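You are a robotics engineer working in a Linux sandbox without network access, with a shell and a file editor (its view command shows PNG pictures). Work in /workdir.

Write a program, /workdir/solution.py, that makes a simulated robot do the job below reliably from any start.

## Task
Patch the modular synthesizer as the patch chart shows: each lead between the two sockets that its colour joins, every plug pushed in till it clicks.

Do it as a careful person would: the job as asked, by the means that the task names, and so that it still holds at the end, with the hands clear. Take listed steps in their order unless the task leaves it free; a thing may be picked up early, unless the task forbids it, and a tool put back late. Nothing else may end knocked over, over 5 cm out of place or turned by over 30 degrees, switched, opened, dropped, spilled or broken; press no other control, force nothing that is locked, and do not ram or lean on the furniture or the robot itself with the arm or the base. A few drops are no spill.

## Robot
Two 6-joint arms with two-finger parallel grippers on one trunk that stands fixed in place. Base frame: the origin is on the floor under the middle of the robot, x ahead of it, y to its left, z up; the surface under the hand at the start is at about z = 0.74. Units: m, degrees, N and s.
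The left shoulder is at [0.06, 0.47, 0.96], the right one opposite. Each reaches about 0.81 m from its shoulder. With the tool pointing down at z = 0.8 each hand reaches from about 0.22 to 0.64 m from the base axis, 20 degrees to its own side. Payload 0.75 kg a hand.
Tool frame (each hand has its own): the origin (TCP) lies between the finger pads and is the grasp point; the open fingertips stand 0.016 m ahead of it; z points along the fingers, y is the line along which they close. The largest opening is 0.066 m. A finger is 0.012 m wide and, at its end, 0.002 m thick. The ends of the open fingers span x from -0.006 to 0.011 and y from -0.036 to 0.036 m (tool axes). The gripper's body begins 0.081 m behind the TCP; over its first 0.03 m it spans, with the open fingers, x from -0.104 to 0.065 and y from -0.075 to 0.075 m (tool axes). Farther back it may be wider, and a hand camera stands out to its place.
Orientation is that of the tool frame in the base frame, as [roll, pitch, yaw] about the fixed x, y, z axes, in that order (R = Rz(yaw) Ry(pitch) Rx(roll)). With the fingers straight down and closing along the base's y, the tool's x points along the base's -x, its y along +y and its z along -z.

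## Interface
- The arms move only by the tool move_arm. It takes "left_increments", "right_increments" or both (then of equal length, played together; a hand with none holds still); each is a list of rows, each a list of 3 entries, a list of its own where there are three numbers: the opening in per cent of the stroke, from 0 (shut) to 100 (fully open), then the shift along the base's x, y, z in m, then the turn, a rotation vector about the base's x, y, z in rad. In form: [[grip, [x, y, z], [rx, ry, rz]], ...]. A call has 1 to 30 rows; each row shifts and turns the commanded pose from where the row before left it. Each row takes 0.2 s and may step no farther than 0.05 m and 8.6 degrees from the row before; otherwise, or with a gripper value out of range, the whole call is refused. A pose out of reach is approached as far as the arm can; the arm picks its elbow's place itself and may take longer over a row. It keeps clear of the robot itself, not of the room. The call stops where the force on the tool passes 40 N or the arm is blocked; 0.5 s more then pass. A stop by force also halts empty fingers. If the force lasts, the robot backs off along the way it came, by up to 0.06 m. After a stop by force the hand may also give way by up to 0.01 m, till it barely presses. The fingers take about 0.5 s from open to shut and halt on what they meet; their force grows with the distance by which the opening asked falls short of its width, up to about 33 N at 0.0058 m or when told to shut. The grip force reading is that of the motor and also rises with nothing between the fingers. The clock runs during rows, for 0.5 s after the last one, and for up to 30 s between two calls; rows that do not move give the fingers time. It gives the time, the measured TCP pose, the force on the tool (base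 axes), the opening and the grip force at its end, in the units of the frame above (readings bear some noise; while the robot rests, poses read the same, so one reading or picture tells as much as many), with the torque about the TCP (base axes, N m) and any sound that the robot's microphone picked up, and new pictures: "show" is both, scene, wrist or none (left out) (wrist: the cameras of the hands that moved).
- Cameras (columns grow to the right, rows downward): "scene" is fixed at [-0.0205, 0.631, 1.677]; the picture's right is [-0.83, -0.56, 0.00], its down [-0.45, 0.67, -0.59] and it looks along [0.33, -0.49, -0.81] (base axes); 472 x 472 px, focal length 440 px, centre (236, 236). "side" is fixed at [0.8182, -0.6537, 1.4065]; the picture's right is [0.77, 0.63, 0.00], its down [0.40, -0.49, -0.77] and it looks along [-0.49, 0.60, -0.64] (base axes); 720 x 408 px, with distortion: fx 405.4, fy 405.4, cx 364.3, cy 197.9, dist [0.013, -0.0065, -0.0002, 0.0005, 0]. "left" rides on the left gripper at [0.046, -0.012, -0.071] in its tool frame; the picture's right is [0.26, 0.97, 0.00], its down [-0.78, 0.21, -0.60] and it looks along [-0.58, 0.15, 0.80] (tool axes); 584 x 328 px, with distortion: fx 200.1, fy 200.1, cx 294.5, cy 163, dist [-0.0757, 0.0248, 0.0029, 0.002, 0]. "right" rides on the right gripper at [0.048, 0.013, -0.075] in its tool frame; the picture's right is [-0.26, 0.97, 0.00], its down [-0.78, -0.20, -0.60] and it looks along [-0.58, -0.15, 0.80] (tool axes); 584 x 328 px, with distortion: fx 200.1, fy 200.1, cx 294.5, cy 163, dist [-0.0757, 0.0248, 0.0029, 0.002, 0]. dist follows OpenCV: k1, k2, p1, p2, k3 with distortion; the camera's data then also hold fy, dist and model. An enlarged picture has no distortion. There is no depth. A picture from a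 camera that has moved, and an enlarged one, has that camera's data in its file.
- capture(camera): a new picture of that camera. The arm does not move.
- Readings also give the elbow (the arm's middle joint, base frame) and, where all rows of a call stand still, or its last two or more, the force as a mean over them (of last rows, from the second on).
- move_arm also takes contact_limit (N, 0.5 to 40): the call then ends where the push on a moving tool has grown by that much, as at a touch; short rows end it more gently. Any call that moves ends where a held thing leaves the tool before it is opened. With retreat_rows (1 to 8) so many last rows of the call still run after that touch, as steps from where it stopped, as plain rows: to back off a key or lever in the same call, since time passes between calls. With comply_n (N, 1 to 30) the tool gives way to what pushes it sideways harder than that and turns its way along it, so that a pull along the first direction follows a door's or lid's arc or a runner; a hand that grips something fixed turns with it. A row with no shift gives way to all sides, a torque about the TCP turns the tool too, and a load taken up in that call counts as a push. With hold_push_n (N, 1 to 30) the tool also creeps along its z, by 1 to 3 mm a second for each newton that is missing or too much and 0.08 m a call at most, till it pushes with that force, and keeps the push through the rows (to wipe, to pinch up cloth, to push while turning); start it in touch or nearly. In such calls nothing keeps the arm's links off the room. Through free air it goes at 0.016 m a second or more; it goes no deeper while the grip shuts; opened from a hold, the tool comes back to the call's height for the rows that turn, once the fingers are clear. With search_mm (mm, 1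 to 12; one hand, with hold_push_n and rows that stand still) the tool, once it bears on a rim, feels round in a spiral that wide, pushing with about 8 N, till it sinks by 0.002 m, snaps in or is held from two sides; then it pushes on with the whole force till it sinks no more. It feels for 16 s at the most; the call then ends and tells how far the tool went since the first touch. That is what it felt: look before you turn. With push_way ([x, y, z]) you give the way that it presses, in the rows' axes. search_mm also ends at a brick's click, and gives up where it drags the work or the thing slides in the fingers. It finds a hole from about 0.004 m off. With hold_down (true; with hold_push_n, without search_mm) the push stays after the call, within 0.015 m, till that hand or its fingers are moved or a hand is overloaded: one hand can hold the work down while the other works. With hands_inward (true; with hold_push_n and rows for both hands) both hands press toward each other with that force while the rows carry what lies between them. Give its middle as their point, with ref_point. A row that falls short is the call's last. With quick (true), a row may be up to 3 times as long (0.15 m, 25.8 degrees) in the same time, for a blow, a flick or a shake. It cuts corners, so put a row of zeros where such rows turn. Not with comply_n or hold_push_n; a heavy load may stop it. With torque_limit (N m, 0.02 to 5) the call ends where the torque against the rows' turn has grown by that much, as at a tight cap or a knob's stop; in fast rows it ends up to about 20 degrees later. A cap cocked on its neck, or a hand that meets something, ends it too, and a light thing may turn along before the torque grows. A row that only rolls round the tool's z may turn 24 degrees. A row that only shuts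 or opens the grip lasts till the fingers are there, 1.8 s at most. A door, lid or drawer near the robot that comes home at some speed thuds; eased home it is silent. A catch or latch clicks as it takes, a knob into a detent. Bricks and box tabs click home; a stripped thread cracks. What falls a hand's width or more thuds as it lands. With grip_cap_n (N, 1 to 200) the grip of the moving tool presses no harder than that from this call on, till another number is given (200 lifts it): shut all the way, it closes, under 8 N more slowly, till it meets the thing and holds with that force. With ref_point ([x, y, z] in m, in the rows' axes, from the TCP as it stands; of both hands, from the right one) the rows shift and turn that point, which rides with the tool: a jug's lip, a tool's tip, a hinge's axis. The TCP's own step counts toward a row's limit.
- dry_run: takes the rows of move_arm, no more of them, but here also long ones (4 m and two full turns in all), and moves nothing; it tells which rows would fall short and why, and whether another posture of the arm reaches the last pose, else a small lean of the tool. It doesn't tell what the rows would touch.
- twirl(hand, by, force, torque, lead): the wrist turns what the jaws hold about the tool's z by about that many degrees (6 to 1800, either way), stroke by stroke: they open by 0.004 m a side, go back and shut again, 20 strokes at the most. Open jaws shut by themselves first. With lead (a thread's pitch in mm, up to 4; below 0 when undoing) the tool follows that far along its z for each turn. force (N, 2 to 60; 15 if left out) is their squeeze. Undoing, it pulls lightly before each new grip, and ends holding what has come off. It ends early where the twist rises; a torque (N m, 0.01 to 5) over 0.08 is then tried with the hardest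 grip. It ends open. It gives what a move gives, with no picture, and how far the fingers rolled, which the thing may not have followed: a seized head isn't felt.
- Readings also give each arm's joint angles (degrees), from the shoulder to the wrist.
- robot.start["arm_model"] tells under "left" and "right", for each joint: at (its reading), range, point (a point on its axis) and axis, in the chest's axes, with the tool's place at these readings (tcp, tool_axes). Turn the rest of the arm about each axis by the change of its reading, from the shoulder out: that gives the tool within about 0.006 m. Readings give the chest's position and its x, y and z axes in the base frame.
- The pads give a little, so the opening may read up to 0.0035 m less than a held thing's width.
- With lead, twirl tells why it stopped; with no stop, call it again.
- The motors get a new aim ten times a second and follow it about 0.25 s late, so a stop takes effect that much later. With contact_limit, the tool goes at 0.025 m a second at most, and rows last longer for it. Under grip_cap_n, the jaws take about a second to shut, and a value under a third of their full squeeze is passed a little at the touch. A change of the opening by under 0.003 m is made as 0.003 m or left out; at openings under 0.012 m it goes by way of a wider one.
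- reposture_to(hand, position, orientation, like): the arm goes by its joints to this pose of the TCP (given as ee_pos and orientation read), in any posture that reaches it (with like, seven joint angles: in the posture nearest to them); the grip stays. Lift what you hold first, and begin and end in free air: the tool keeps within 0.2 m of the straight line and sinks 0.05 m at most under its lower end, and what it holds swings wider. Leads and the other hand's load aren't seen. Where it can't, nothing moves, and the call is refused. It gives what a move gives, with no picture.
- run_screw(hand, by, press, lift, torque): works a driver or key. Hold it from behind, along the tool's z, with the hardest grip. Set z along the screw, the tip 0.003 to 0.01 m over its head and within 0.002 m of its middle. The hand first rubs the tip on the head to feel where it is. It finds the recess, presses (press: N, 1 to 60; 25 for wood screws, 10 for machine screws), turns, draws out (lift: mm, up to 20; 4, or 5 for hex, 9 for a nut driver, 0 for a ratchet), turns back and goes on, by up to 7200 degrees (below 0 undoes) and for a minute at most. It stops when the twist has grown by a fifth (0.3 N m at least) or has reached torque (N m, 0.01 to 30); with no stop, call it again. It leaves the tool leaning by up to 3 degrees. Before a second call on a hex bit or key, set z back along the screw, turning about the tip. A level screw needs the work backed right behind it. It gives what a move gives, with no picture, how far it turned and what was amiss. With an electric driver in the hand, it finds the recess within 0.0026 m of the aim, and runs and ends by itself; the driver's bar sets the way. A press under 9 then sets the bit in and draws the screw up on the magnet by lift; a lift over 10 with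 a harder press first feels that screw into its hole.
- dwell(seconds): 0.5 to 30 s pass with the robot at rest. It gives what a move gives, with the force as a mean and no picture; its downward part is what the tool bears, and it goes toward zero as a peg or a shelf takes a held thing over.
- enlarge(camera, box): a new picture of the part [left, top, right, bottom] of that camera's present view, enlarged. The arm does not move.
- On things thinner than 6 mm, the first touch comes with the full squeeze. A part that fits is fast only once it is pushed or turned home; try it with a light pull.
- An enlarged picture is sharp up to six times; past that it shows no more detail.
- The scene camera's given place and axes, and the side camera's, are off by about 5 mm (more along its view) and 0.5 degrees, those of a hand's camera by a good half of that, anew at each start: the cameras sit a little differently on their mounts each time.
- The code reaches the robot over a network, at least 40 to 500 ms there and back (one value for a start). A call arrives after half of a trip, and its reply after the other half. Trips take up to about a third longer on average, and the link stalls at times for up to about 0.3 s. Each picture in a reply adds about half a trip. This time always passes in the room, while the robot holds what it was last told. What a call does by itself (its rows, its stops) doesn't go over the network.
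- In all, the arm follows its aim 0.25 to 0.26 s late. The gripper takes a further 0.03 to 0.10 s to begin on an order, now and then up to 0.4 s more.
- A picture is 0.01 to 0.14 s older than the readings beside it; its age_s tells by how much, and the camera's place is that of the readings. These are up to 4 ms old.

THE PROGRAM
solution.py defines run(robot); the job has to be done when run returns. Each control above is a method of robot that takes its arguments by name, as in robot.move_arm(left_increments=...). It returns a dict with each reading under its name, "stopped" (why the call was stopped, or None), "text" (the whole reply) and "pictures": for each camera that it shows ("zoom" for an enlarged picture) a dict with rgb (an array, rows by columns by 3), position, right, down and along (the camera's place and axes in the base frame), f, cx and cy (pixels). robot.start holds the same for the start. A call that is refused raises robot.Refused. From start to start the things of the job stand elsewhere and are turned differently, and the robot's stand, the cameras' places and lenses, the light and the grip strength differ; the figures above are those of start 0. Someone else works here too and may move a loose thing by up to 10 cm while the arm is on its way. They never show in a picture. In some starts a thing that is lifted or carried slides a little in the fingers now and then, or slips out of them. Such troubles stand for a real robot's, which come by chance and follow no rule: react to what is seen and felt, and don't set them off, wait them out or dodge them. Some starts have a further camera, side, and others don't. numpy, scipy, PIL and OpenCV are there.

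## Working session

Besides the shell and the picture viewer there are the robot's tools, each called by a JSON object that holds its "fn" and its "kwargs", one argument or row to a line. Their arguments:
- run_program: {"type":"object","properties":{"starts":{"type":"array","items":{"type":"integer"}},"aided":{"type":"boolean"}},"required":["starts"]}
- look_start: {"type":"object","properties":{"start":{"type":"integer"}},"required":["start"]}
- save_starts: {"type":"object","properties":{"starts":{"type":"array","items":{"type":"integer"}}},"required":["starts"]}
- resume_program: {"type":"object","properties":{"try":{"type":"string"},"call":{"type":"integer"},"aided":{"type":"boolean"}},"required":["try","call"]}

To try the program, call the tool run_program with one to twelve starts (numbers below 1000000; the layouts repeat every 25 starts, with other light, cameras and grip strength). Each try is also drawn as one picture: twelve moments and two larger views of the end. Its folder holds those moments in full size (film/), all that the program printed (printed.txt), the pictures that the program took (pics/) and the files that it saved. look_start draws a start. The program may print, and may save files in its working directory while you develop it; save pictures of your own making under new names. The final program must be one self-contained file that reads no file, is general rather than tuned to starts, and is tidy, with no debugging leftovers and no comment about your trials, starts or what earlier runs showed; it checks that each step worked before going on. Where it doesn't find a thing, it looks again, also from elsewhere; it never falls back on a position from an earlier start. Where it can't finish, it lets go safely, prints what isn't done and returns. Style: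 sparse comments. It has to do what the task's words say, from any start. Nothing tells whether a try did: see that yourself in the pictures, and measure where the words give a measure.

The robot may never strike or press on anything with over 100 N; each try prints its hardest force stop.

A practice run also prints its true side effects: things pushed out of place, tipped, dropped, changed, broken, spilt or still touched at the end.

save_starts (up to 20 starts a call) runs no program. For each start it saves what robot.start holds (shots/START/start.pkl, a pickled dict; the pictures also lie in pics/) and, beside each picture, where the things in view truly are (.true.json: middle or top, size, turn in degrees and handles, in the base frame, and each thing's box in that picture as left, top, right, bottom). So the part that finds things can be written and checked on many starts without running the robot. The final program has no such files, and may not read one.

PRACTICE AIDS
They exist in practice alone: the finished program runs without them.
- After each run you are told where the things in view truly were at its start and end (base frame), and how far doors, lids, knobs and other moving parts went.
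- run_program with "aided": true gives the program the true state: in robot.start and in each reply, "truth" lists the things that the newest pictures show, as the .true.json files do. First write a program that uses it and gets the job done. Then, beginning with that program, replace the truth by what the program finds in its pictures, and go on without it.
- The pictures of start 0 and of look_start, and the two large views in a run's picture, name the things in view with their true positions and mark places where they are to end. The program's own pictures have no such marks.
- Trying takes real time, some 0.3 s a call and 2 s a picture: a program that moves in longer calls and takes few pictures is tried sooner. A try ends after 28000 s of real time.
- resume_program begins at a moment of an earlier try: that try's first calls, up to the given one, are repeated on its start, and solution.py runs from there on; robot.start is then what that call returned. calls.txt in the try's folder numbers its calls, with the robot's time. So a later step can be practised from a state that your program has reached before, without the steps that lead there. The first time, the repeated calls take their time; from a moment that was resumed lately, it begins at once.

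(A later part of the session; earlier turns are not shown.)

View /workdir/view/m1.png

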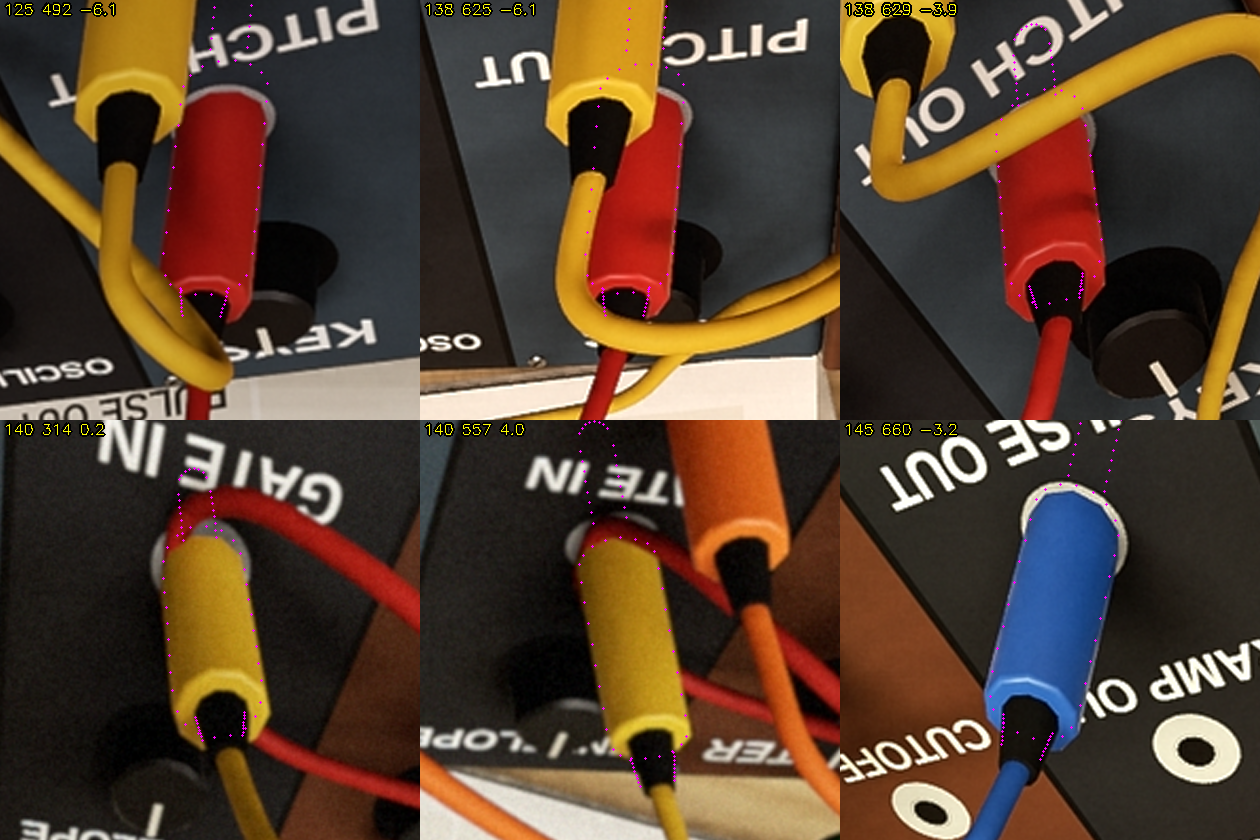

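```bash
cd /workdir; wc -l src/*; cat src/a_base.py src/b_arm.py
```

```text
  199 src/a_base.py
  128 src/b_arm.py
  236 src/c_panel.py
  204 src/d_plug.py
  323 src/e_rig.py
  115 src/f_find.py
  337 src/g_hand.py
  414 src/h_job.py
 1956 total
"""Patch the modular synthesizer as its chart shows.

Both arms are first calibrated against the socket rings. A plug is then picked up by its pin, passed
to the other hand, which takes the barrel from behind, and pushed into its socket till it clicks.
"""
from contextlib import suppress

import cv2
import numpy as np
from scipy import ndimage
from scipy.optimize import least_squares
from scipy.spatial.transform import Rotation

X, Y, Z = np.eye(3)
DEG = np.pi / 180
random = np.random.default_rng(0)


class Failed(Exception):
    pass


class Unreachable(Failed):
    pass


class Stopped(Failed):
    pass


class GiveUp(Exception):
    pass


# ---------------------------------------------------------------- geometry (poses are 4 x 4, batched)

def norm(v):
    return np.linalg.norm(v, axis=-1)


def unit(v):
    return v / np.maximum(norm(v), 1e-12)[..., None]


def dot(a, b):
    return (a * b).sum(-1)


def over(x):
    return np.maximum(x, 0)


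def vec(*parts):
    return np.stack(np.broadcast_arrays(*parts), -1).astype(float)


def pose(position=(0, 0, 0), axes=np.eye(3)):
    position = np.asarray(position, float)
    out = np.zeros(np.broadcast_shapes(position.shape[:-1], axes.shape[:-2]) + (4, 4))
    out[..., :3, :3], out[..., :3, 3], out[..., 3, 3] = axes, position, 1
    return out


def spin(angle, i, j):
    out = pose(np.zeros(np.shape(angle) + (3,)))
    out[..., i, i] = out[..., j, j] = np.cos(angle)
    out[..., j, i], out[..., i, j] = np.sin(angle), -np.sin(angle)
    return out


def rx(angle):
    return spin(angle, 1, 2)


def ry(angle):
    return spin(angle, 2, 0)


def rz(angle):
    return spin(angle, 0, 1)


def place(frame):
    return frame[..., :3, 3]


def axis(frame, i=2):
    return frame[..., :3, i]


def inv(frame):
    axes = np.swapaxes(frame[..., :3, :3], -1, -2)
    return pose(-(axes @ frame[..., :3, 3:])[..., 0], axes)


def apply(frame, points):
    return np.asarray(points) @ np.swapaxes(frame[..., :3, :3], -1, -2) + frame[..., None, :3, 3]


def nudge(six):
    return pose(six[..., :3], Rotation.from_rotvec(six[..., 3:]).as_matrix())


def between(a, b):
    step = inv(a) @ b
    return np.concatenate([place(step), Rotation.from_matrix(step[..., :3, :3]).as_rotvec()], -1)


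def turn_between(a, b):
    return Rotation.from_matrix(b[..., :3, :3] @ np.swapaxes(a[..., :3, :3], -1, -2)).as_rotvec()


def facing(position, direction):
    """A pose with z along the direction and y level."""
    return (pose(position) @ rz(np.arctan2(direction[..., 1], direction[..., 0]))
            @ ry(np.arctan2(norm(direction[..., :2]), direction[..., 2])))


def box_distance(points, low, high):
    out = np.maximum(low - points, points - high)
    return norm(over(out)) + np.minimum(out.max(-1), 0)


def rod_distance(points, a, b):
    share = np.clip((points - a) @ (b - a) / dot(b - a, b - a), 0, 1)
    return norm(points - a - share[..., None] * (b - a))


def minimise(cost, middle, spread, rounds=14, size=300, first=1500):
    """Evolutionary search; cost takes a batch of parameter rows."""
    middle, spread = np.array(middle, float), np.array(spread, float)
    pool = np.vstack([middle, middle + spread * random.uniform(-1, 1, (first, len(middle)))])
    costs = cost(pool)
    for turn in range(rounds):
        keep = np.argsort(costs)[:max(size // (3 + turn), 12)]
        pool, costs = pool[keep], costs[keep]
        a, b, c = pool[random.integers(len(pool), size=(3, size))]
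        young = a + (b - c) * random.uniform(0, 1, (size, 1))
        young += spread * random.normal(size=young.shape) * 0.12 * 0.7 ** turn
        pool, costs = np.vstack([pool, young]), np.concatenate([costs, cost(young)])
    return pool[costs.argmin()], costs.min()


# ---------------------------------------------------------------- pictures

def camera_pose(picture):
    axes = np.stack([picture['right'], picture['down'], picture['along']], 1)
    return pose(picture['position'], Rotation.from_matrix(axes).as_matrix())


def sample(image, pixels):
    flat = np.nan_to_num(pixels, nan=-9).clip(-9, 9999).astype(np.float32).reshape(-1, pixels.shape[-2], 2)
    parts = [cv2.remap(image, part, None, cv2.INTER_LINEAR) for part in np.array_split(flat, len(flat) // 30000 + 1)]
    return np.concatenate(parts).reshape(pixels.shape[:-1] + image.shape[2:])


def blur(image, sigma):
    return cv2.GaussianBlur(image.astype(np.float32), (0, 0), sigma)


def chroma(rgb):
    """log(red / green) + i log(green / blue), with the camera's tone curve taken out."""
    rgb = rgb.astype(np.float32)
    return np.log((rgb + 4) / (315 - rgb)) @ np.complex64([1, 1j - 1, -1j])


class View:
    def __init__(self, picture, frame, cast=0):
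        self.rgb, self.pose, self.cast = np.asarray(picture['rgb']), frame, cast
        self.f = np.array([picture['f'], picture.get('fy', picture['f'])], float)
        self.centre = np.array([picture['cx'], picture['cy']], float)
        self.dist = np.array(picture.get('dist', np.zeros(5)), float)
        self.size = np.array(self.rgb.shape[1::-1])

    def project(self, points, frame=None):
        frame = self.pose if frame is None else frame
        local = (points - place(frame)) @ frame[:3, :3]
        flat = local[..., :2] / np.where(local[..., 2:] > 0.005, local[..., 2:], np.nan)
        if self.dist.any():
            k1, k2, p1, p2, k3 = self.dist
            x, y = flat[..., 0], flat[..., 1]
            r = x * x + y * y
            gain = 1 + r * (k1 + r * (k2 + r * k3)) + 2 * (p1 * y + p2 * x)
            flat = flat * gain[..., None] + r[..., None] * [p2, p1]
        return flat * self.f + self.centre

    def rays(self, pixels):
        flat = (np.reshape(pixels, (-1, 1, 2)) - self.centre) / self.f
        flat = cv2.undistortPointsIter(flat, np.eye(3), self.dist, None, None, (cv2.TERM_CRITERIA_COUNT, 25, 0))
        return unit(np.c_[flat[:, 0], np.ones(len(flat))] @ self.pose[:3, :3].T)

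    def shows(self, points, border=0):
        pixels = self.project(points)
        return ((pixels >= border) & (pixels <= self.size - 1 - border)).all(-1)

    def rectify(self, plane, half, step):
        """The picture laid on the x-y plane of a pose; returns it with each pixel's place in that plane."""
        grid = vec(*np.meshgrid(*(np.arange(-h, h, step) for h in half), indexing='ij'), 0)
        return sample(self.rgb, self.project(apply(plane, grid))), grid


# ---------------------------------------------------------------- the arms

UPPER_ARM, FOREARM, HAND = 0.3059, 0.3, 0.2
STROKE = 0.066
JOINT_LOW = np.array([-120, -60, 22, -150, 16, -166]) * DEG
JOINT_HIGH = np.array([120, 78, 155, 150, 118, 166]) * DEG
JOINT_STOPS = np.array([[-170, -90, 5, -172, 3, -172], [170, 80.5, 164, 172, 124.5, 172]]) * DEG
PLAY = np.array([0.17, 0.62, 0.43, 0.25, 0.1, 0.22]) * DEG
STIFFNESS = np.array([43, 235, 250, 40, 90, 20])

# Balls (x, y, z, radius) that cover the hand; a finger's y counts from its pad.
FINGER_BALLS = np.array([
    [0, 1, 13.5, 2], [7.5, 1, 14, 2], [3.5, 2, 9, 3], [-1, 3, 3, 4], [7, 3, 3, 4], [-3, 5, -5, 5], [7.5, 5.5, -5, 5.5],
    [-5, 7, -15, 6], [8, 9, -15, 7], [-8, 11, -30, 10], [12, 13, -30, 11], [-16, 14, -52, 14], [14, 16, -50, 15],
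    [0, 15, -73, 22]]) / 1000
BODY_BALLS = np.array([
    [0, -56, -94, 27], [0, -20, -94, 27], [0, 20, -94, 27], [0, 56, -94, 27], [-87, 0, -125, 36], [-45, 0, -125, 26],
    [0, 0, -130, 40], [0, 0, -168, 40], [0, 0, -205, 45]]) / 1000
CAMERA_BALL = np.array([53, 13, -87, 14]) / 1000
# The outline of a fingertip as the hand camera sees it.
FINGER_OUTLINE = np.array([[-15, 3.63, -25], [-1.2, -0.17, 15], [8.87, 0.09, 15.6], [14.6, 14.8, -15]]) / 1000


def sag(joints):
    """How far gravity pulls the joints off their command."""
    fore = joints[..., 1] + joints[..., 2]
    lever = np.sin(fore) + 0.3 * (np.sin(fore) * np.cos(joints[..., 4])
                                  + np.cos(fore) * np.cos(joints[..., 3]) * np.sin(joints[..., 4]))
    return vec(0, 0.62 * (1.6 * np.sin(joints[..., 1]) + lever), 0.48 * lever, 0, 0, 0) * DEG


class Arm:
    def __init__(self, start, side):
        self.side, self.sign = side, 1 if side == 'left' else -1
        self.shoulder = np.add(start['chest position'], start['arm_model'][side]['point'][1])
        self.offset = np.zeros(6)
        self.read(start)
        self.mount = self.given_mount = inv(self.tool) @ camera_pose(start['pictures'][side])
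        self.lens = View(start['pictures'][side], self.mount)
        self.command = self.reading - sag(self.joints)
        self.grip, self.cast, self.adrift = STROKE, 0, False
        # The held plug's pose in the tool's frame, and whether the last look failed to confirm it.
        self.hold, self.unsure = None, False

    def read(self, reply):
        axes = Rotation.from_euler('xyz', reply[self.side + '_orientation'], degrees=True).as_matrix()
        self.reading = self.solve(pose(reply[self.side + '_ee_pos'], axes))
        self.opening, self.angles = reply[self.side + '_opening'], reply[self.side + '_joint angles']
        self.wrench = np.r_[reply.get(self.side + '_mean force', reply[self.side + '_force']), reply[self.side + '_torque']]

    @property
    def joints(self):
        return self.reading + self.offset

    @property
    def tool(self):
        return self.forward(self.joints)

    def chain(self, joints):
        q = np.moveaxis(joints, -1, 0)
        elbow = pose(self.shoulder) @ rz(q[0]) @ ry(q[1]) @ pose(UPPER_ARM * Z)
        wrist = elbow @ ry(q[2]) @ pose(FOREARM * Z)
        return elbow, wrist, wrist @ rz(q[3]) @ ry(q[4]) @ rz(q[5]) @ pose(HAND * Z)

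    def forward(self, joints):
        return self.chain(joints)[2]

    def solve(self, tool):
        wrist = place(tool) - HAND * axis(tool) - self.shoulder
        waist = np.arctan2(wrist[..., 1], wrist[..., 0])
        bend = (dot(wrist, wrist) - UPPER_ARM ** 2 - FOREARM ** 2) / (2 * UPPER_ARM * FOREARM)
        elbow = np.arccos(np.clip(bend, -1, 1))
        lift = (np.arctan2(norm(wrist[..., :2]), wrist[..., 2])
                - np.arctan2(FOREARM * np.sin(elbow), UPPER_ARM + FOREARM * np.cos(elbow)))
        w = ry(-lift - elbow) @ rz(-waist) @ tool
        # Out of reach shows as a negative elbow angle.
        return vec(waist, lift, elbow - over(bend - 1), np.arctan2(w[..., 1, 2], w[..., 0, 2]),
                   np.arccos(np.clip(w[..., 2, 2], -1, 1)), np.arctan2(w[..., 2, 1], -w[..., 2, 0]))

    def strain(self, joints):
        """Zero inside the joints' working range."""
        reading = joints - self.offset
        return (over(JOINT_LOW - reading) + over(reading - JOINT_HIGH)).sum(-1)

    def awkward(self, joints):
        """Soft cost of a posture: near a joint's limit or a singularity."""
        q = joints - self.offset
        return (30 * self.strain(joints) + 3 * over(35 * DEG - q[..., 4]) ** 2 + 3 * over(35 * DEG - q[..., 2]) ** 2
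                + 0.1 * q[..., 3] ** 2 + 0.02 * q[..., 5] ** 2)

    def balls(self, joints, opening):
        elbow, wrist, tool = self.chain(joints)
        finger = FINGER_BALLS + [0, opening / 2, 0, 0]
        hand = np.vstack([finger, finger * [1, -1, 1, 1], CAMERA_BALL * [1, -self.sign, 1, 1], BODY_BALLS])
        links = [apply(end, np.outer([0, -0.06, -0.12, -0.18, -0.24], Z)) for end in (wrist, elbow)]
        return np.concatenate([apply(tool, hand[:, :3])] + links, -2), np.r_[hand[:, 3], np.full(10, 0.045)]

    def yielding(self, joints, wrench):
        """How far the command must lie beyond the joints for the tool to exert a force and torque."""
        tool, moved = self.forward(joints), self.forward(joints + 1e-5 * np.eye(6))
        return wrench @ np.c_[place(moved) - place(tool), turn_between(tool, moved)].T / 1e-5 / STIFFNESS

    def commands(self, path, speed):
        """One command a row for a path of true joint angles, allowing for sag and for the play in the joints."""
        readings = np.vstack([self.reading, path - self.offset])
        lead = self.command - self.reading + sag(self.joints)
        slack = np.clip(lead, -PLAY, PLAY)
        rest = np.clip(lead - slack, -0.3 * PLAY, 0.3 * PLAY)
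        commands = [self.command]
        for before, now in zip(readings, readings[1:]):
            way = np.clip((now - before) / (0.03 * DEG), -1, 1)
            slack = np.where(way * slack > 0.7 * PLAY * abs(way), slack,
                             slack + abs(way) * (0.8 * PLAY * np.sign(way) - slack))
            commands.append(now - sag(now + self.offset) + slack + rest)
        commands = np.array(commands)
        poses = self.forward(commands)
        steps = between(poses[:-1], poses[1:])
        clock = np.r_[0, np.cumsum(np.maximum(norm(steps[:, :3]) / (0.2 * speed), norm(steps[:, 3:]) / 0.125))]
        ticks = np.linspace(0, clock[-1], int(clock[-1] * 1.1) + 2)[1:]
        return vec(*(np.interp(np.r_[ticks, clock[-1]], clock, joint) for joint in commands.T))

    def rows(self, commands):
        poses = self.forward(np.vstack([self.command, commands]))
        # Shifts count in tenths of a millimetre; rounding the places instead keeps the errors from adding up.
        return [[float(100 * self.grip / STROKE), shift.tolist(), turn.tolist()]
                for shift, turn in zip(np.diff(place(poses).round(4), axis=0), turn_between(poses[:-1], poses[1:]))]
```

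```bash
cd /workdir; cat src/c_panel.py
```

```text
# ---------------------------------------------------------------- the panel

SOCKETS = {(column, row): np.array([0.023 - 0.046 * row, 0.132 - 0.066 * column, 0])
           for column in range(5) for row in range(3) if (column, row) not in ((0, 2), (3, 2))}
RINGS = np.array(list(SOCKETS.values()))
KNOBS = np.array([[0.064, 0.132 - 0.066 * column, 0] for column in range(5)])
CASE_LOW, CASE_HIGH = np.array([-0.11, -0.178, -0.07]), np.array([0.11, 0.178, 0.001])
FEET = np.array([[x, y, -0.061] for x in (-0.085, 0.085) for y in (-0.155, 0.155)])
FACE, PANEL_HEIGHT, RING_RADIUS = np.array([0.1, 0.165]), 0.061, 0.0086


def ring_map(image, step):
    """How much each place of a rectified picture looks like a socket's white ring."""
    reach = int(0.0125 / step)
    radius = np.hypot(*np.mgrid[-reach:reach + 1, -reach:reach + 1]) * step
    ring = np.clip((0.0083 - radius) / step + 0.5, 0, 1) * np.clip((radius - 0.0035) / step + 0.5, 0, 1)
    disc = (radius < 0.0118).astype(np.float32)
    ring = blur(ring, 0.0008 / step)
    ring = (ring - (ring * disc).sum() / disc.sum()) * disc
    white = image.min(2).astype(np.float32)
    spread = cv2.filter2D(white * white, -1, disc) - cv2.filter2D(white, -1, disc) ** 2 / disc.sum()
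    return cv2.filter2D(white, -1, ring / np.sqrt((ring * ring).sum())) / np.sqrt(over(spread) + 64 * disc.sum())


def find_rings(view, plane, half, step=0.001, least=0.6):
    image, grid = view.rectify(plane, half, step)
    score = ring_map(image, step)
    peaks = (score == ndimage.maximum_filter(score, int(0.009 / step))) & (score > least)
    found = []
    for i, j in np.argwhere(peaks[1:-1, 1:-1]) + 1:
        fine = [(a - c) / min(a - 2 * b + c, -1e-6) / 2 for a, b, c in (score[i - 1:i + 2, j], score[i, j - 1:j + 2])]
        found.append(grid[i, j] + step * np.r_[fine, 0])
    return np.reshape(found, (-1, 3))


def centre_ring(view, ring, plug):
    """Moves a ring's pose onto its outline in the picture; also gives the share of the outline that was seen."""
    white, radius = blur(view.rgb.min(2), 0.7), RING_RADIUS
    turn = np.linspace(0, 2 * np.pi, 60, endpoint=False)
    way = vec(np.cos(turn), np.sin(turn), 0)
    for reach in (0.004, 0.002, 0.001):
        across = np.linspace(-reach, reach, 33)
        points = apply(ring, way[:, None] * (radius + across)[:, None])
        values = sample(white, view.project(points))
        fall = over(-np.gradient(values, axis=1))
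        share = over(fall - 0.4 * fall.max(1, keepdims=True)) * (abs(across - across[fall.argmax(1), None]) < 0.0008) + 1e-9
        edge = share @ across / share.sum(1)
        weight = np.clip((values[:, :16].max(1) - values[:, 17:].min(1)) / 60, 0, 1) * ~hidden(view, points[:, 16], plug)
        fit = least_squares(lambda x: np.r_[weight * (x[2] + way[:, :2] @ x[:2] - edge), radius + x[2] - RING_RADIUS] / 0.0002,
                            np.zeros(3), loss='cauchy', x_scale=0.001)
        ring, radius = ring @ pose(np.r_[fit.x[:2], 0]), radius + fit.x[2]
    return ring, (weight * (abs(fit.fun[:-1]) < 1)).mean() * (abs(radius - RING_RADIUS) < 0.0006)


def match_rings(view, panel):
    """Tells which ring is which socket, however far off the guess of the panel is."""
    found = find_rings(view, panel, (0.26, 0.34))
    if len(found) < 3:
        return None
    seen, model = found[:, :2] @ [1, 1j], RINGS[:, :2] @ [1, 1j]
    i, j = np.nonzero(np.triu(abs(seen[:, None] - seen) < 0.17, 1))
    k, m = np.nonzero(abs(abs(model[:, None] - model) - 0.09) < 0.05)
    gain = ((seen[i] - seen[j])[:, None] / (model[k] - model[m])).ravel()
    shift = np.repeat(seen[i], len(k)) - gain * np.tile(model[k], len(i))
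    sane = (abs(np.log(abs(gain))) < 0.22) & (abs(np.angle(gain)) < 1)
    if not sane.any():
        return None
    gain, shift = gain[sane, None], shift[sane, None]
    gaps = abs((gain * model + shift)[..., None] - seen)

    def redness(y):
        spots = gain * (np.linspace(-0.085, 0.045, 9) + 1j * y) + shift
        return np.median(chroma(sample(view.rgb, view.project(apply(panel, vec(spots.real, spots.imag, 0))))).real, 1)

    brown = np.clip(np.maximum(redness(0.02), redness(-0.02)) - np.maximum(redness(0.066), redness(-0.066)), -0.5, 0.5)
    best = (np.exp(-(gaps.min(2) / 0.008) ** 2).sum(1) + 4 * brown - 8 * abs(shift[:, 0])).argmax()
    good = gaps[best].min(1) < 0.012
    return RINGS[good], view.project(apply(panel, found[gaps[best].argmin(1)[good]]))


def sight_panel(view, panel, least=6):
    """The camera's pose in the panel's frame with a weight for its errors, or None."""
    match = match_rings(view, panel)
    if match is None:
        return None
    rings, pixels = match
    camera = inv(panel) @ view.pose
    for tolerance in (0.007, 0.003, 0.0012, None):
        if len(rings) < (4 if tolerance else least):
            return None
        fit = least_squares(lambda x: np.r_[np.nan_to_num(view.project(rings, camera @ nudge(x)) - pixels).ravel() / 0.2,
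                                            x * 3], np.zeros(6), loss='soft_l1', x_scale=0.01)
        camera = camera @ nudge(fit.x)
        if tolerance:
            panel = view.pose @ inv(camera)
            found = find_rings(view, panel, (0.08, 0.17))
            if not len(found):
                return None
            gaps = norm(RINGS[:, None] - found)
            good = gaps.min(1) < tolerance
            rings, pixels = RINGS[good], view.project(apply(panel, found[gaps.argmin(1)[good]]))
    doubt = np.linalg.inv(fit.jac.T @ fit.jac) + np.diag(np.repeat([0.0005, 0.12 * DEG], 3) ** 2)
    return camera, np.linalg.inv(np.linalg.cholesky(doubt))


def lettering(view, panel, reach=0.0):
    """The fine white print on the panel and so far around it, in steps of a millimetre and with even contrast."""
    image, grid = view.rectify(panel, FACE + reach - 1e-9, 0.001)
    white = np.log(blur(image.min(2), 0.55) + 30)
    detail = (white - blur(white, 1.25)) * (blur(view.shows(apply(panel, grid)), 2) > 0.97)
    return detail / (np.sqrt(blur(detail ** 2, 6)) + 0.03)


def match_face(view, panel, face, reach=0.13, swing=30):
    """The panel's pose at which a picture agrees best with its known lettering, and how much better than at any other."""
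    image, turns = lettering(view, panel, reach), np.arange(-swing, swing + 1)
    middle = np.array(image.shape[::-1]) / 2
    scores = np.array([cv2.matchTemplate(cv2.warpAffine(image, cv2.getRotationMatrix2D(middle, -float(turn), 1), image.shape[::-1]),
                                         face, cv2.TM_CCORR) for turn in turns])
    k, i, j = np.unravel_index(scores.argmax(), scores.shape)
    rivals = scores.max(0)
    rivals[max(i - 10, 0):i + 11, max(j - 10, 0):j + 11] = 1e-6
    marks = np.argwhere(abs(face) > np.percentile(abs(face), 96))

    def shifts(x):
        return rz(x[..., 2]) @ pose(vec(x[..., 0], x[..., 1], 0))

    def cost(x):
        spots = apply(shifts(x), vec(*(0.001 * marks - FACE).T, 0))
        return -sample(image, 1000 * spots[..., 1::-1] + middle) @ face[tuple(marks.T)]

    best = minimise(cost, [0.001 * i - reach, 0.001 * j - reach, turns[k] * DEG], [0.001, 0.001, 0.6 * DEG], 8, 60, 150)[0]
    return panel @ shifts(best), scores.max() / rivals.max()


def finger_edges(view, opening):
    """The fingers' outline as a list of (start, end, ray through a measured point), in the tool's frame."""
    grey, mount = view.rgb.astype(np.float32).mean(2), view.pose
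    lines = [(side * (a + opening / 2 * Y), side * (b + opening / 2 * Y)) for side in np.array([[1, 1, 1], [1, -1, 1]])
             for a, b in zip(FINGER_OUTLINE, FINGER_OUTLINE[1:])]
    ends = np.repeat(lines, 10, 0)
    points = ends[:, 0] + np.tile(np.linspace(0.15, 0.85, 10), len(lines))[:, None] * (ends[:, 1] - ends[:, 0])
    way = unit(view.project(ends[:, 1]) - view.project(ends[:, 0]))
    outward = way[:, ::-1] * [1, -1] * np.sign(ends[:, 0, 1:2])
    across = np.linspace(-3.5, 3.5, 29)

    def profiles(pixels):
        return sample(grey, pixels[..., None, :] + across[:, None] * outward[:, None])

    def cost(shifts):
        values = profiles(view.project(points - shifts[:, None]))
        return -np.clip(values[..., 16:22].mean(-1) - values[..., 7:13].mean(-1), -40, 70).mean(1)

    shift, contrast = minimise(cost, np.zeros(3), np.full(3, 0.009), rounds=8)
    pixels = view.project(points - shift)
    values = profiles(pixels)
    slope = np.gradient(ndimage.gaussian_filter1d(values, 2, 1), axis=1)
    weight = over(slope - 0.4 * slope.max(1, keepdims=True)) + 1e-9
    rays = view.rays(pixels + outward * (weight @ across / weight.sum(1))[:, None]) @ mount[:3, :3]
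    good = values[:, -4] - values[:, 3] > 40
    return (ends[good], rays[good]) if contrast < -25 else None


class Calibration:
    """Joint offsets, camera mounts and the panel's pose, fitted to all sightings together."""

    def __init__(self, arms, panel):
        self.arms, self.sightings, self.edges = arms, [], []
        self.values = self.guess = np.r_[np.zeros(24), place(panel), np.arctan2(panel[1, 0], panel[0, 0])]

    def unpack(self, values):
        parts = {arm.side: (part[:6], arm.given_mount @ nudge(part[6:]))
                 for arm, part in zip(self.arms, values[:24].reshape(2, 12))}
        return parts, pose(values[24:27]) @ rz(values[27])

    def misfit(self, values):
        parts, panel = self.unpack(values)
        out = [values[:24] / np.tile(np.repeat([3 * DEG, 3 * DEG, 0.003, 0.35 * DEG], 3), 2),
               (values - self.guess)[24:] / [0.1, 0.1, 0.015, 1]]
        for arm, reading, camera, weight in self.sightings:
            offset, mount = parts[arm.side]
            out.append(weight @ between(panel @ camera, arm.forward(reading + offset) @ mount))
        for arm, ends, rays in self.edges:
            mount = parts[arm.side][1]
            normals = unit(np.cross(ends[:, 0] - place(mount), ends[:, 1] - place(mount)))
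            out.append(dot(normals, rays @ mount[:3, :3].T) / 0.003)
        return np.concatenate(out)

    def solve(self):
        fit = least_squares(self.misfit, self.values, loss='soft_l1', f_scale=2, x_scale=0.01, ftol=1e-6)
        self.values = fit.x
        parts, panel = self.unpack(fit.x)
        for arm in self.arms:
            arm.offset, arm.mount = parts[arm.side]
        return panel


# ---------------------------------------------------------------- the chart
# Its pose has the origin in the middle of the lower edge, x up the sheet and z out of it.

CHART_LEAN, CHART_HALF_WIDTH, CHART_HEIGHT = 60 * DEG, 0.21, 0.297
CHART_DOTS = np.vstack([RINGS, KNOBS]) * 1.165 + [0.134, 0, 0]
# Each dot, then four places on the bare paper around it.
CHART_SPOTS = (CHART_DOTS[:, None] + 0.017 * vec([0, 0.75, 0.75, -0.3, -0.3], [0, 0.75, -0.75, 1, -1], 0)).reshape(-1, 3)
INKS = {'red': (0.84, 0.25, 0.24), 'yellow': (0.97, 0.87, 0.3), 'blue': (0.27, 0.42, 0.88), 'green': (0.36, 0.72, 0.38),
        'orange': (0.97, 0.57, 0.25), None: (0.42, 0.4, 0.37)}


def find_chart(view, table):
    scale = view.f[0] / norm([0.8, 0, table + 0.1] - place(view.pose))
    white = np.log(blur(view.rgb.min(2), 0.004 * scale) + 20)

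    def chart(x):
        return pose(vec(x[..., 0], x[..., 1], table)) @ rz(x[..., 2]) @ ry(-CHART_LEAN - x[..., 3])

    def cost(x, most):
        values = sample(white, view.project(apply(chart(x), CHART_SPOTS))).reshape(len(x), -1, 5)
        paper = np.sort(values[..., 1:], -1)[..., 1]
        return -(np.clip(paper - values[..., 0], -0.3, most) * (paper > np.log(90))).mean(1)

    best, contrast = minimise(lambda x: cost(x, 0.5), [0.72, 0, 0, 0], [0.24, 0.33, 0.6, 0.01], first=40000, size=900)
    note('chart contrast', contrast) #dev
    return chart(minimise(lambda x: cost(x, 3), best, [0.01, 0.01, 0.05, 0.01])[0]) if contrast < -0.27 else None


def read_chart(view, chart):
    """The colour of each socket that shows one clearly."""
    scale = view.f[0] / norm(place(chart) - place(view.pose))
    colours = sample(blur(view.rgb, 0.0018 * scale), view.project(apply(chart, CHART_SPOTS))).reshape(-1, 5, 3)[:len(RINGS)]
    paper = np.median(colours[:, 1:], 1)
    gaps = norm((colours[:, 0] / (paper + 1))[:, None] - list(INKS.values()))
    names = [list(INKS)[i] for i in gaps.argmin(1)]
    return {key: name for key, name, gap, white in zip(SOCKETS, names, gaps.min(1), paper.min(1))
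            if name and gap < 0.3 and white > 80}
```

```bash
cd /workdir; cat src/e_rig.py
```

```text
# ---------------------------------------------------------------- moving and looking

STAND_FRONT, STAND_TOP = 0.19, 0.835
# How far plugged cables arch beyond their sockets.
LOOP = np.array([0.12, 0.12, 0.105])


class Rig:
    """The two arms and what they have to keep clear of."""

    def __init__(self, robot):
        self.robot = robot
        self.left, self.right = self.arms = [Arm(robot.start, side) for side in ('left', 'right')]
        self.panel = pose([0.48, 0, 0.8])
        self.chart = None
        self.seated = {}
        self.colour = None
        self.clicks, self.time = 0, 0

    @property
    def table(self):
        return place(self.panel)[2] - PANEL_HEIGHT

    def other(self, arm):
        return self.right if arm is self.left else self.left

    def call(self, name, **arguments):
        try:
            reply = getattr(self.robot, name)(**arguments)
        except self.robot.Refused as refusal:
            raise Failed('%s was refused: %s' % (name, refusal))
        self.clicks += any('snap' in line or 'click' in line for line in reply['text'].split('\n') if line.startswith('heard'))
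        if 'left_ee_pos' in reply:
            self.time = reply['time']
            for arm in self.arms:
                arm.read(reply)
        return reply

    def room(self, points, without=None):
        """Distance from points to the table, the synthesizer with its knobs and plugs, the chart and the robot's stand."""
        local = (points - place(self.panel)) @ self.panel[:3, :3]
        gap = np.minimum(points[..., 2] - self.table, box_distance(local, CASE_LOW, CASE_HIGH))
        posts = [(knob, 0.011, 0.017) for knob in KNOBS]
        posts += [(SOCKETS[key], BARREL_RADIUS, 0.052) for key in self.seated if key != without]
        near = gap < 0.11
        close, least = local[near], gap[near]
        for foot, radius, height in posts:
            aside = np.hypot(close[:, 0] - foot[0], close[:, 1] - foot[1]) - radius
            above = close[:, 2] - height
            least = np.minimum(least, np.hypot(over(aside), over(above)) + np.minimum(np.maximum(aside, above), 0))
        gap[near] = least
        stand = np.hypot(over(points[..., 0] - STAND_FRONT), over(points[..., 2] - STAND_TOP))
        return np.minimum.reduce([gap, stand, self.chart_distance(points)])

    def chart_distance(self, points):
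        sheet = pose([0.55, 0, self.table]) @ ry(-CHART_LEAN) if self.chart is None else self.chart
        local = (points - place(sheet)) @ sheet[:3, :3]
        return box_distance(local, np.array([-0.2, -CHART_HALF_WIDTH, -0.25]), np.array([CHART_HEIGHT, CHART_HALF_WIDTH, 0.003]))

    def body(self, arm, joints, opening=None, hold=None):
        points, radii = arm.balls(joints, arm.opening if opening is None else opening)
        radii = radii + np.minimum(0.3 * radii, 0.006)
        if hold is not None:
            points = np.concatenate([points, apply(arm.forward(joints) @ hold, PLUG_BALLS[:, :3])], -2)
            radii = np.r_[radii, PLUG_BALLS[:, 3]]
        return points, radii

    def clearance(self, body, against=None, without=None):
        points, radii = body
        gap = (self.room(points, without) - radii).min(-1)
        return gap if against is None else np.minimum(gap, apart(body, against))

    def headroom(self, body):
        """Distance from a body to the space through which the plugged cables arch."""
        points, radii = body
        sockets = np.array([SOCKETS[key] for key in self.seated] or [-Z])
        local = (points - place(self.panel)) @ self.panel[:3, :3]
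        return (box_distance(local, sockets.min(0) - LOOP, sockets.max(0) + LOOP) - radii).min(-1)

    def standing(self, arm):
        return self.body(arm, arm.joints, hold=arm.hold)

    def drive(self, arm, commands, show='none', **options):
        commands = np.clip(commands, *JOINT_STOPS)
        rows = arm.rows(commands)
        for first in range(0, len(rows), 30):
            reply = self.call('move_arm', show=show if first + 30 >= len(rows) else 'none',
                              **{arm.side + '_increments': rows[first:first + 30]}, **options)
            if reply['stopped'] or 'out of reach' in reply['text']:
                for each in self.arms:
                    each.command, each.adrift = each.reading - sag(each.joints), True
                raise Stopped('the %s arm fell short: %s' % (arm.side, reply['stopped'] or 'out of reach'))
        arm.command = commands[-1]
        return reply

    def resync(self, arm):
        """Sets the commanded pose anew, since a stop leaves it unknown."""
        command, arm.adrift = np.clip(arm.reading - sag(arm.joints), *JOINT_STOPS), False
        tool = arm.forward(command)
        self.call('reposture_to', hand=arm.side, position=place(tool).tolist(), like=list(arm.angles),
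                  orientation=Rotation.from_matrix(tool[:3, :3]).as_euler('xyz', degrees=True).tolist())
        note('resync', arm.side, (arm.reading - sag(arm.joints) - command) / DEG) #dev
        arm.command = command

    def follow(self, arm, path, speed=0.2, **options):
        reply = self.drive(arm, arm.commands(path, speed), **options)
        note('   miss', arm.side, between(arm.forward(path[-1]), arm.tool)[:3] * 1000, (path[-1] - arm.joints) / DEG, arm.wrench[:3]) #dev
        return reply

    def relax(self, arm):
        self.drive(arm, np.linspace(arm.command, arm.reading - sag(arm.joints), 5)[[1, 2, 3, 4, 4]])

    def glide(self, arm, tool, speed=0.08, **options):
        """A straight move of the tool."""
        start = arm.tool
        path = arm.solve(start @ nudge(np.linspace(0, 1, 21)[1:, None] * between(start, tool)))
        if path[:, 2].min() < 8 * DEG or abs(np.diff(np.vstack([arm.joints, path]), axis=0)).max() > 0.5:
            raise Unreachable('a straight move is out of reach')
        return self.follow(arm, path, speed, **options)

    def settle(self, arm, tool, tolerance):
        miss = between(arm.tool, tool)
        if norm(miss[:3]) > tolerance or norm(miss[3:]) > 1.5 * DEG:
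            self.glide(arm, tool, 0.05)

    def set_grip(self, arm, opening):
        arm.grip = opening
        self.drive(arm, np.array([arm.command] * 2))

    def other_end(self, arm=None):
        """Where the lead in work is plugged in or held, other than by this arm; None if nowhere."""
        plugs = [each.tool @ each.hold for each in self.arms if each is not arm and each.hold is not None]
        plugs += [self.seat(key) for key, colour in self.seated.items() if colour == self.colour]
        return boot(plugs[0]) if plugs else None

    def seat(self, key):
        return self.panel @ pose(SOCKETS[key] + BARREL_END * Z) @ ry(np.pi)

    def route(self, arm, goal):
        start, against, tether = arm.joints, self.standing(self.other(arm)), self.other_end(arm)
        opening = max(arm.opening, arm.grip)

        def paths(bends, count):
            t = np.linspace(0, 1, count + 1)[1:, None]
            return (start + t * (goal - start) + 3 * t * (1 - t) ** 2 * bends[..., None, :6]
                    + 3 * t * t * (1 - t) * bends[..., None, 6:])

        def gaps(joints):
            body = self.body(arm, joints, opening, arm.hold)
            return vec(self.clearance(body, against), self.headroom(body))

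        ends = np.minimum(gaps(np.array([start, goal])), 0.035)
        share = np.linspace(0, 1, 21)[1:, None]
        span = max(abs(goal - start).max(), 0.02) * 0.08
        wanted = np.minimum(0.035, np.minimum(ends[0] + share * span, ends[1] + (1 - share) * span)) - 0.002
        allowed = max(arm.strain(start), arm.strain(goal)) + 0.01

        def faults(bends):
            joints = paths(bends, 20)
            out = over(wanted - gaps(joints)).max(-2) @ [1, 0.4] + 0.1 * over(arm.strain(joints) - allowed).max(-1)
            if tether is not None and arm.hold is not None:
                reach = norm(boot(arm.forward(joints) @ arm.hold) - tether)
                out += over(reach - np.maximum(reach[..., [0, -1]].max(-1, keepdims=True), LEASH)).max(-1) * 0.3
            return out

        bends = np.zeros(12)
        if faults(bends) > 0.004:
            bends, _ = minimise(lambda b: 100 * faults(b) + 0.3 * norm(b * np.tile([1, 1, 1, 0.4, 0.4, 0.2], 2)),
                                bends, np.full(12, 0.7), rounds=12, size=50, first=150)
            if gaps(paths(bends, 40))[:, 0].min() < min(ends[:, 0].min(), 0.004) - 0.004:
                raise Unreachable('no free way for the %s arm' % arm.side)
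        return paths(bends, 40)

    def travel(self, arm, goal, speed=None, **options):
        if arm.adrift:
            self.resync(arm)
        return self.follow(arm, self.route(arm, goal), speed or (0.2 if arm.hold is None else 0.15), **options)

    def view(self, arm, reply=None):
        reply = reply or self.call('capture', camera=arm.side)
        return View(reply['pictures'][arm.side], arm.tool @ arm.mount, arm.cast)

    def zoom(self, arm, points, margin):
        """An enlarged picture from a hand's camera that takes in the points."""
        camera, lens = arm.tool @ arm.mount, arm.lens
        pixels = np.nan_to_num(lens.project(np.reshape(points, (-1, 3)), camera))
        pad = lens.f[0] * margin / norm(np.reshape(points, (-1, 3)) - place(camera)).min()
        half = np.minimum(np.maximum(np.ptp(pixels, axis=0) / 2 + pad, lens.size / 12), lens.size / 2 - 1)
        middle = np.clip((pixels.min(0) + pixels.max(0)) / 2, half, lens.size - 1 - half)
        box = np.r_[middle - half, middle + half].round().astype(int).tolist()
        return View(self.call('enlarge', camera=arm.side, box=box)['pictures']['zoom'], camera, arm.cast)

    def viewpoint(self, arm, point, distance, azimuth=None, tilt=25 * DEG, roll=0.0, aim=-13 * DEG):
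        """Joint angles from which the hand's camera sees a point, the tool about as azimuth, tilt and roll say."""
        if azimuth is None:
            azimuth = np.arctan2(*(point - arm.shoulder)[1::-1])
        wish, against = np.array([azimuth, tilt, roll, distance]), self.standing(self.other(arm))

        def joints(x):
            return arm.solve(pose(point) @ rz(x[..., 0]) @ ry(np.pi - x[..., 1]) @ rz(x[..., 2])
                             @ pose(-place(arm.mount) - x[..., 3:] * vec(np.sin(aim), 0, np.cos(aim))))

        def cost(x):
            q = joints(x)
            body = self.body(arm, q, max(arm.opening, arm.grip), arm.hold)
            return (30 * arm.strain(q) + 300 * over(0.025 - self.clearance(body, against)) + 50 * over(0.02 - self.headroom(body))
                    + (((x - wish) * [1, 1.5, 0.7, 8]) ** 2).sum(-1))

        best, _ = minimise(cost, wish, [1.2, 0.7, 1.5, 0.6 * distance], rounds=8, size=100, first=400)
        if arm.strain(joints(best)) > 0.02:
            raise Unreachable('no view for the %s hand' % arm.side)
        return joints(best)

    def look(self, arm, point, distance, **wish):
        return self.view(arm, self.travel(arm, self.viewpoint(arm, point, distance, **wish), show='wrist'))

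    def park(self, arm):
        goal = arm.solve(pose(arm.shoulder + [0.3, -0.04 * arm.sign, 0]) @ ry(np.pi))
        if abs(goal - arm.joints).max() > 0.05:
            self.travel(arm, goal)

    def level(self, view, camera):
        """The panel's pose on the table, from a camera's pose in its frame."""
        panel = view.pose @ inv(camera)
        ray = place(panel) - place(view.pose)
        middle = place(panel) + ray * (place(self.panel)[2] - place(panel)[2]) / ray[2]
        return pose(middle) @ rz(np.arctan2(panel[1, 0], panel[0, 0]))

    def glimpse(self):
        """A rough place of the panel, from the fixed camera."""
        picture = self.call('capture', camera='scene')['pictures']['scene']
        view = View(picture, camera_pose(picture))
        sighting = sight_panel(view, self.panel)
        if sighting:
            self.panel = self.level(view, sighting[0])

    def panel_moved(self, arm, view):
        """Whether the synthesizer has left its place; if so, it is found again."""
        rings = find_rings(view, self.panel, (0.08, 0.17))
        note('rings', len(rings), (norm(RINGS[:, None] - rings).min(0) < 0.004).sum()) #dev
        if (norm(RINGS[:, None] - rings).min(0) < 0.004).sum() > max(1, len(rings) / 2):
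            return False
        for distance in (0.24, 0.3):
            view = self.look(arm, place(self.panel), distance)
            sighting = sight_panel(view, self.panel)
            if sighting:
                panel = self.level(view, sighting[0])
                if norm(apply(panel, RINGS) - apply(self.panel, RINGS)).max() > 0.004:
                    self.panel = panel
                    return True
                break
        return False

    def read_chart(self):
        point, marks = np.array([0.76, place(self.panel)[1], self.table + 0.1]), {}
        for arm, distance, tilt, aside in ((self.left, 0.5, 45, 0), (self.right, 0.42, 35, 0), (self.left, 0.38, 25, 0.15),
                                           (self.right, 0.45, 45, -0.15), (self.left, 0.33, 30, 0), (self.right, 0.33, 15, 0)):
            arm.grip = 0.012
            view = self.look(arm, point + aside * Y * (self.chart is None), distance, tilt=tilt * DEG, aim=-14 * DEG)
            chart = find_chart(view, self.table)
            if chart is not None:
                self.chart, point = chart, apply(chart, CHART_DOTS[:len(RINGS)]).mean(0)
                marks.update(read_chart(view, chart))
            self.park(arm)
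            patch = {colour: [key for key in marks if marks[key] == colour] for colour in COLOURS}
            note('chart', None if chart is None else place(chart), patch) #dev
            if all(len(keys) == 2 for keys in patch.values()):
                return patch
            marks = {key: colour for key, colour in marks.items() if len(patch[colour]) <= 2}
        raise Failed('the chart could not be read')

    def calibrate(self):
        for arm in self.arms:
            self.park(arm)
        self.glimpse()
        calibration = Calibration(self.arms, self.panel)
        for arm in self.arms:
            for shift in ([0.45, 0.03, -0.06], [0.5, 0.1, -0.08], [0.4, -0.05, -0.04]):
                tool = pose(arm.shoulder + np.multiply(shift, [1, arm.sign, 1])) @ ry(190 * DEG)
                picture = self.travel(arm, arm.solve(tool), show='wrist')['pictures'][arm.side]
                arm.cast = colour_cast(picture['rgb'])
                edges = finger_edges(View(picture, arm.given_mount), arm.opening)
                if edges and len(edges[0]) > 45:
                    calibration.edges.append((arm, *edges))
                    break
            calibration.solve()
            arm.grip, seen = 0.012, 0
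            for aside, distance, swing, tilt, roll in SURVEY:
                point = apply(self.panel, [[-0.02, aside * arm.sign, 0]])[0]
                azimuth = np.arctan2(*(point - arm.shoulder)[1::-1]) + swing * DEG * arm.sign
                try:
                    view = self.look(arm, point, distance, azimuth=azimuth, tilt=tilt * DEG, roll=roll * DEG * arm.sign)
                except Unreachable:
                    continue
                sighting = sight_panel(view, self.panel, 6 if seen > 1 else 8)
                if sighting and (seen < 2 or norm(place(self.panel @ sighting[0]) - place(view.pose)) < 0.015):
                    calibration.sightings.append((arm, arm.reading, *sighting))
                    self.panel, seen = calibration.solve(), seen + 1
                if seen == 7:
                    break
            if seen < 4:
                raise Failed('the panel was not found')
            self.park(arm)
        note('calibrated', np.sort(abs(calibration.misfit(calibration.values)[28:28 + 6 * len(calibration.sightings)]))[[-1, -5, -15]]) #dev


# Views of the panel: place along it, distance, and the tool's swing, tilt and roll.
SURVEY = [(0, 0.33, 0, 25, 0), (0, 0.27, 0, 35, 50), (0.04, 0.2, 25, 30, -50), (0.04, 0.22, 0, 25, -130),
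          (0, 0.19, 0, 30, 0), (0.05, 0.2, -25, 20, 90), (0, 0.21, -10, 35, 140), (0, 0.38, 0, 30, 20), (0.05, 0.25, 15, 15, 0),
          (0, 0.25, -15, 35, -30), (-0.03, 0.28, 0, 45, 30), (0.03, 0.18, 10, 30, 40)]


def bulk(body):
    """A body without its fingers."""
    return body[0][..., 2 * len(FINGER_BALLS):, :], body[1][2 * len(FINGER_BALLS):]


def apart(body, other):
    (a, a_radii), (b, b_radii) = body, other
    squares = dot(a, a)[..., :, None] + dot(b, b)[..., None, :] - 2 * a @ np.swapaxes(b, -1, -2)
    return (np.sqrt(over(squares)) - a_radii[:, None] - b_radii).min((-1, -2))
```

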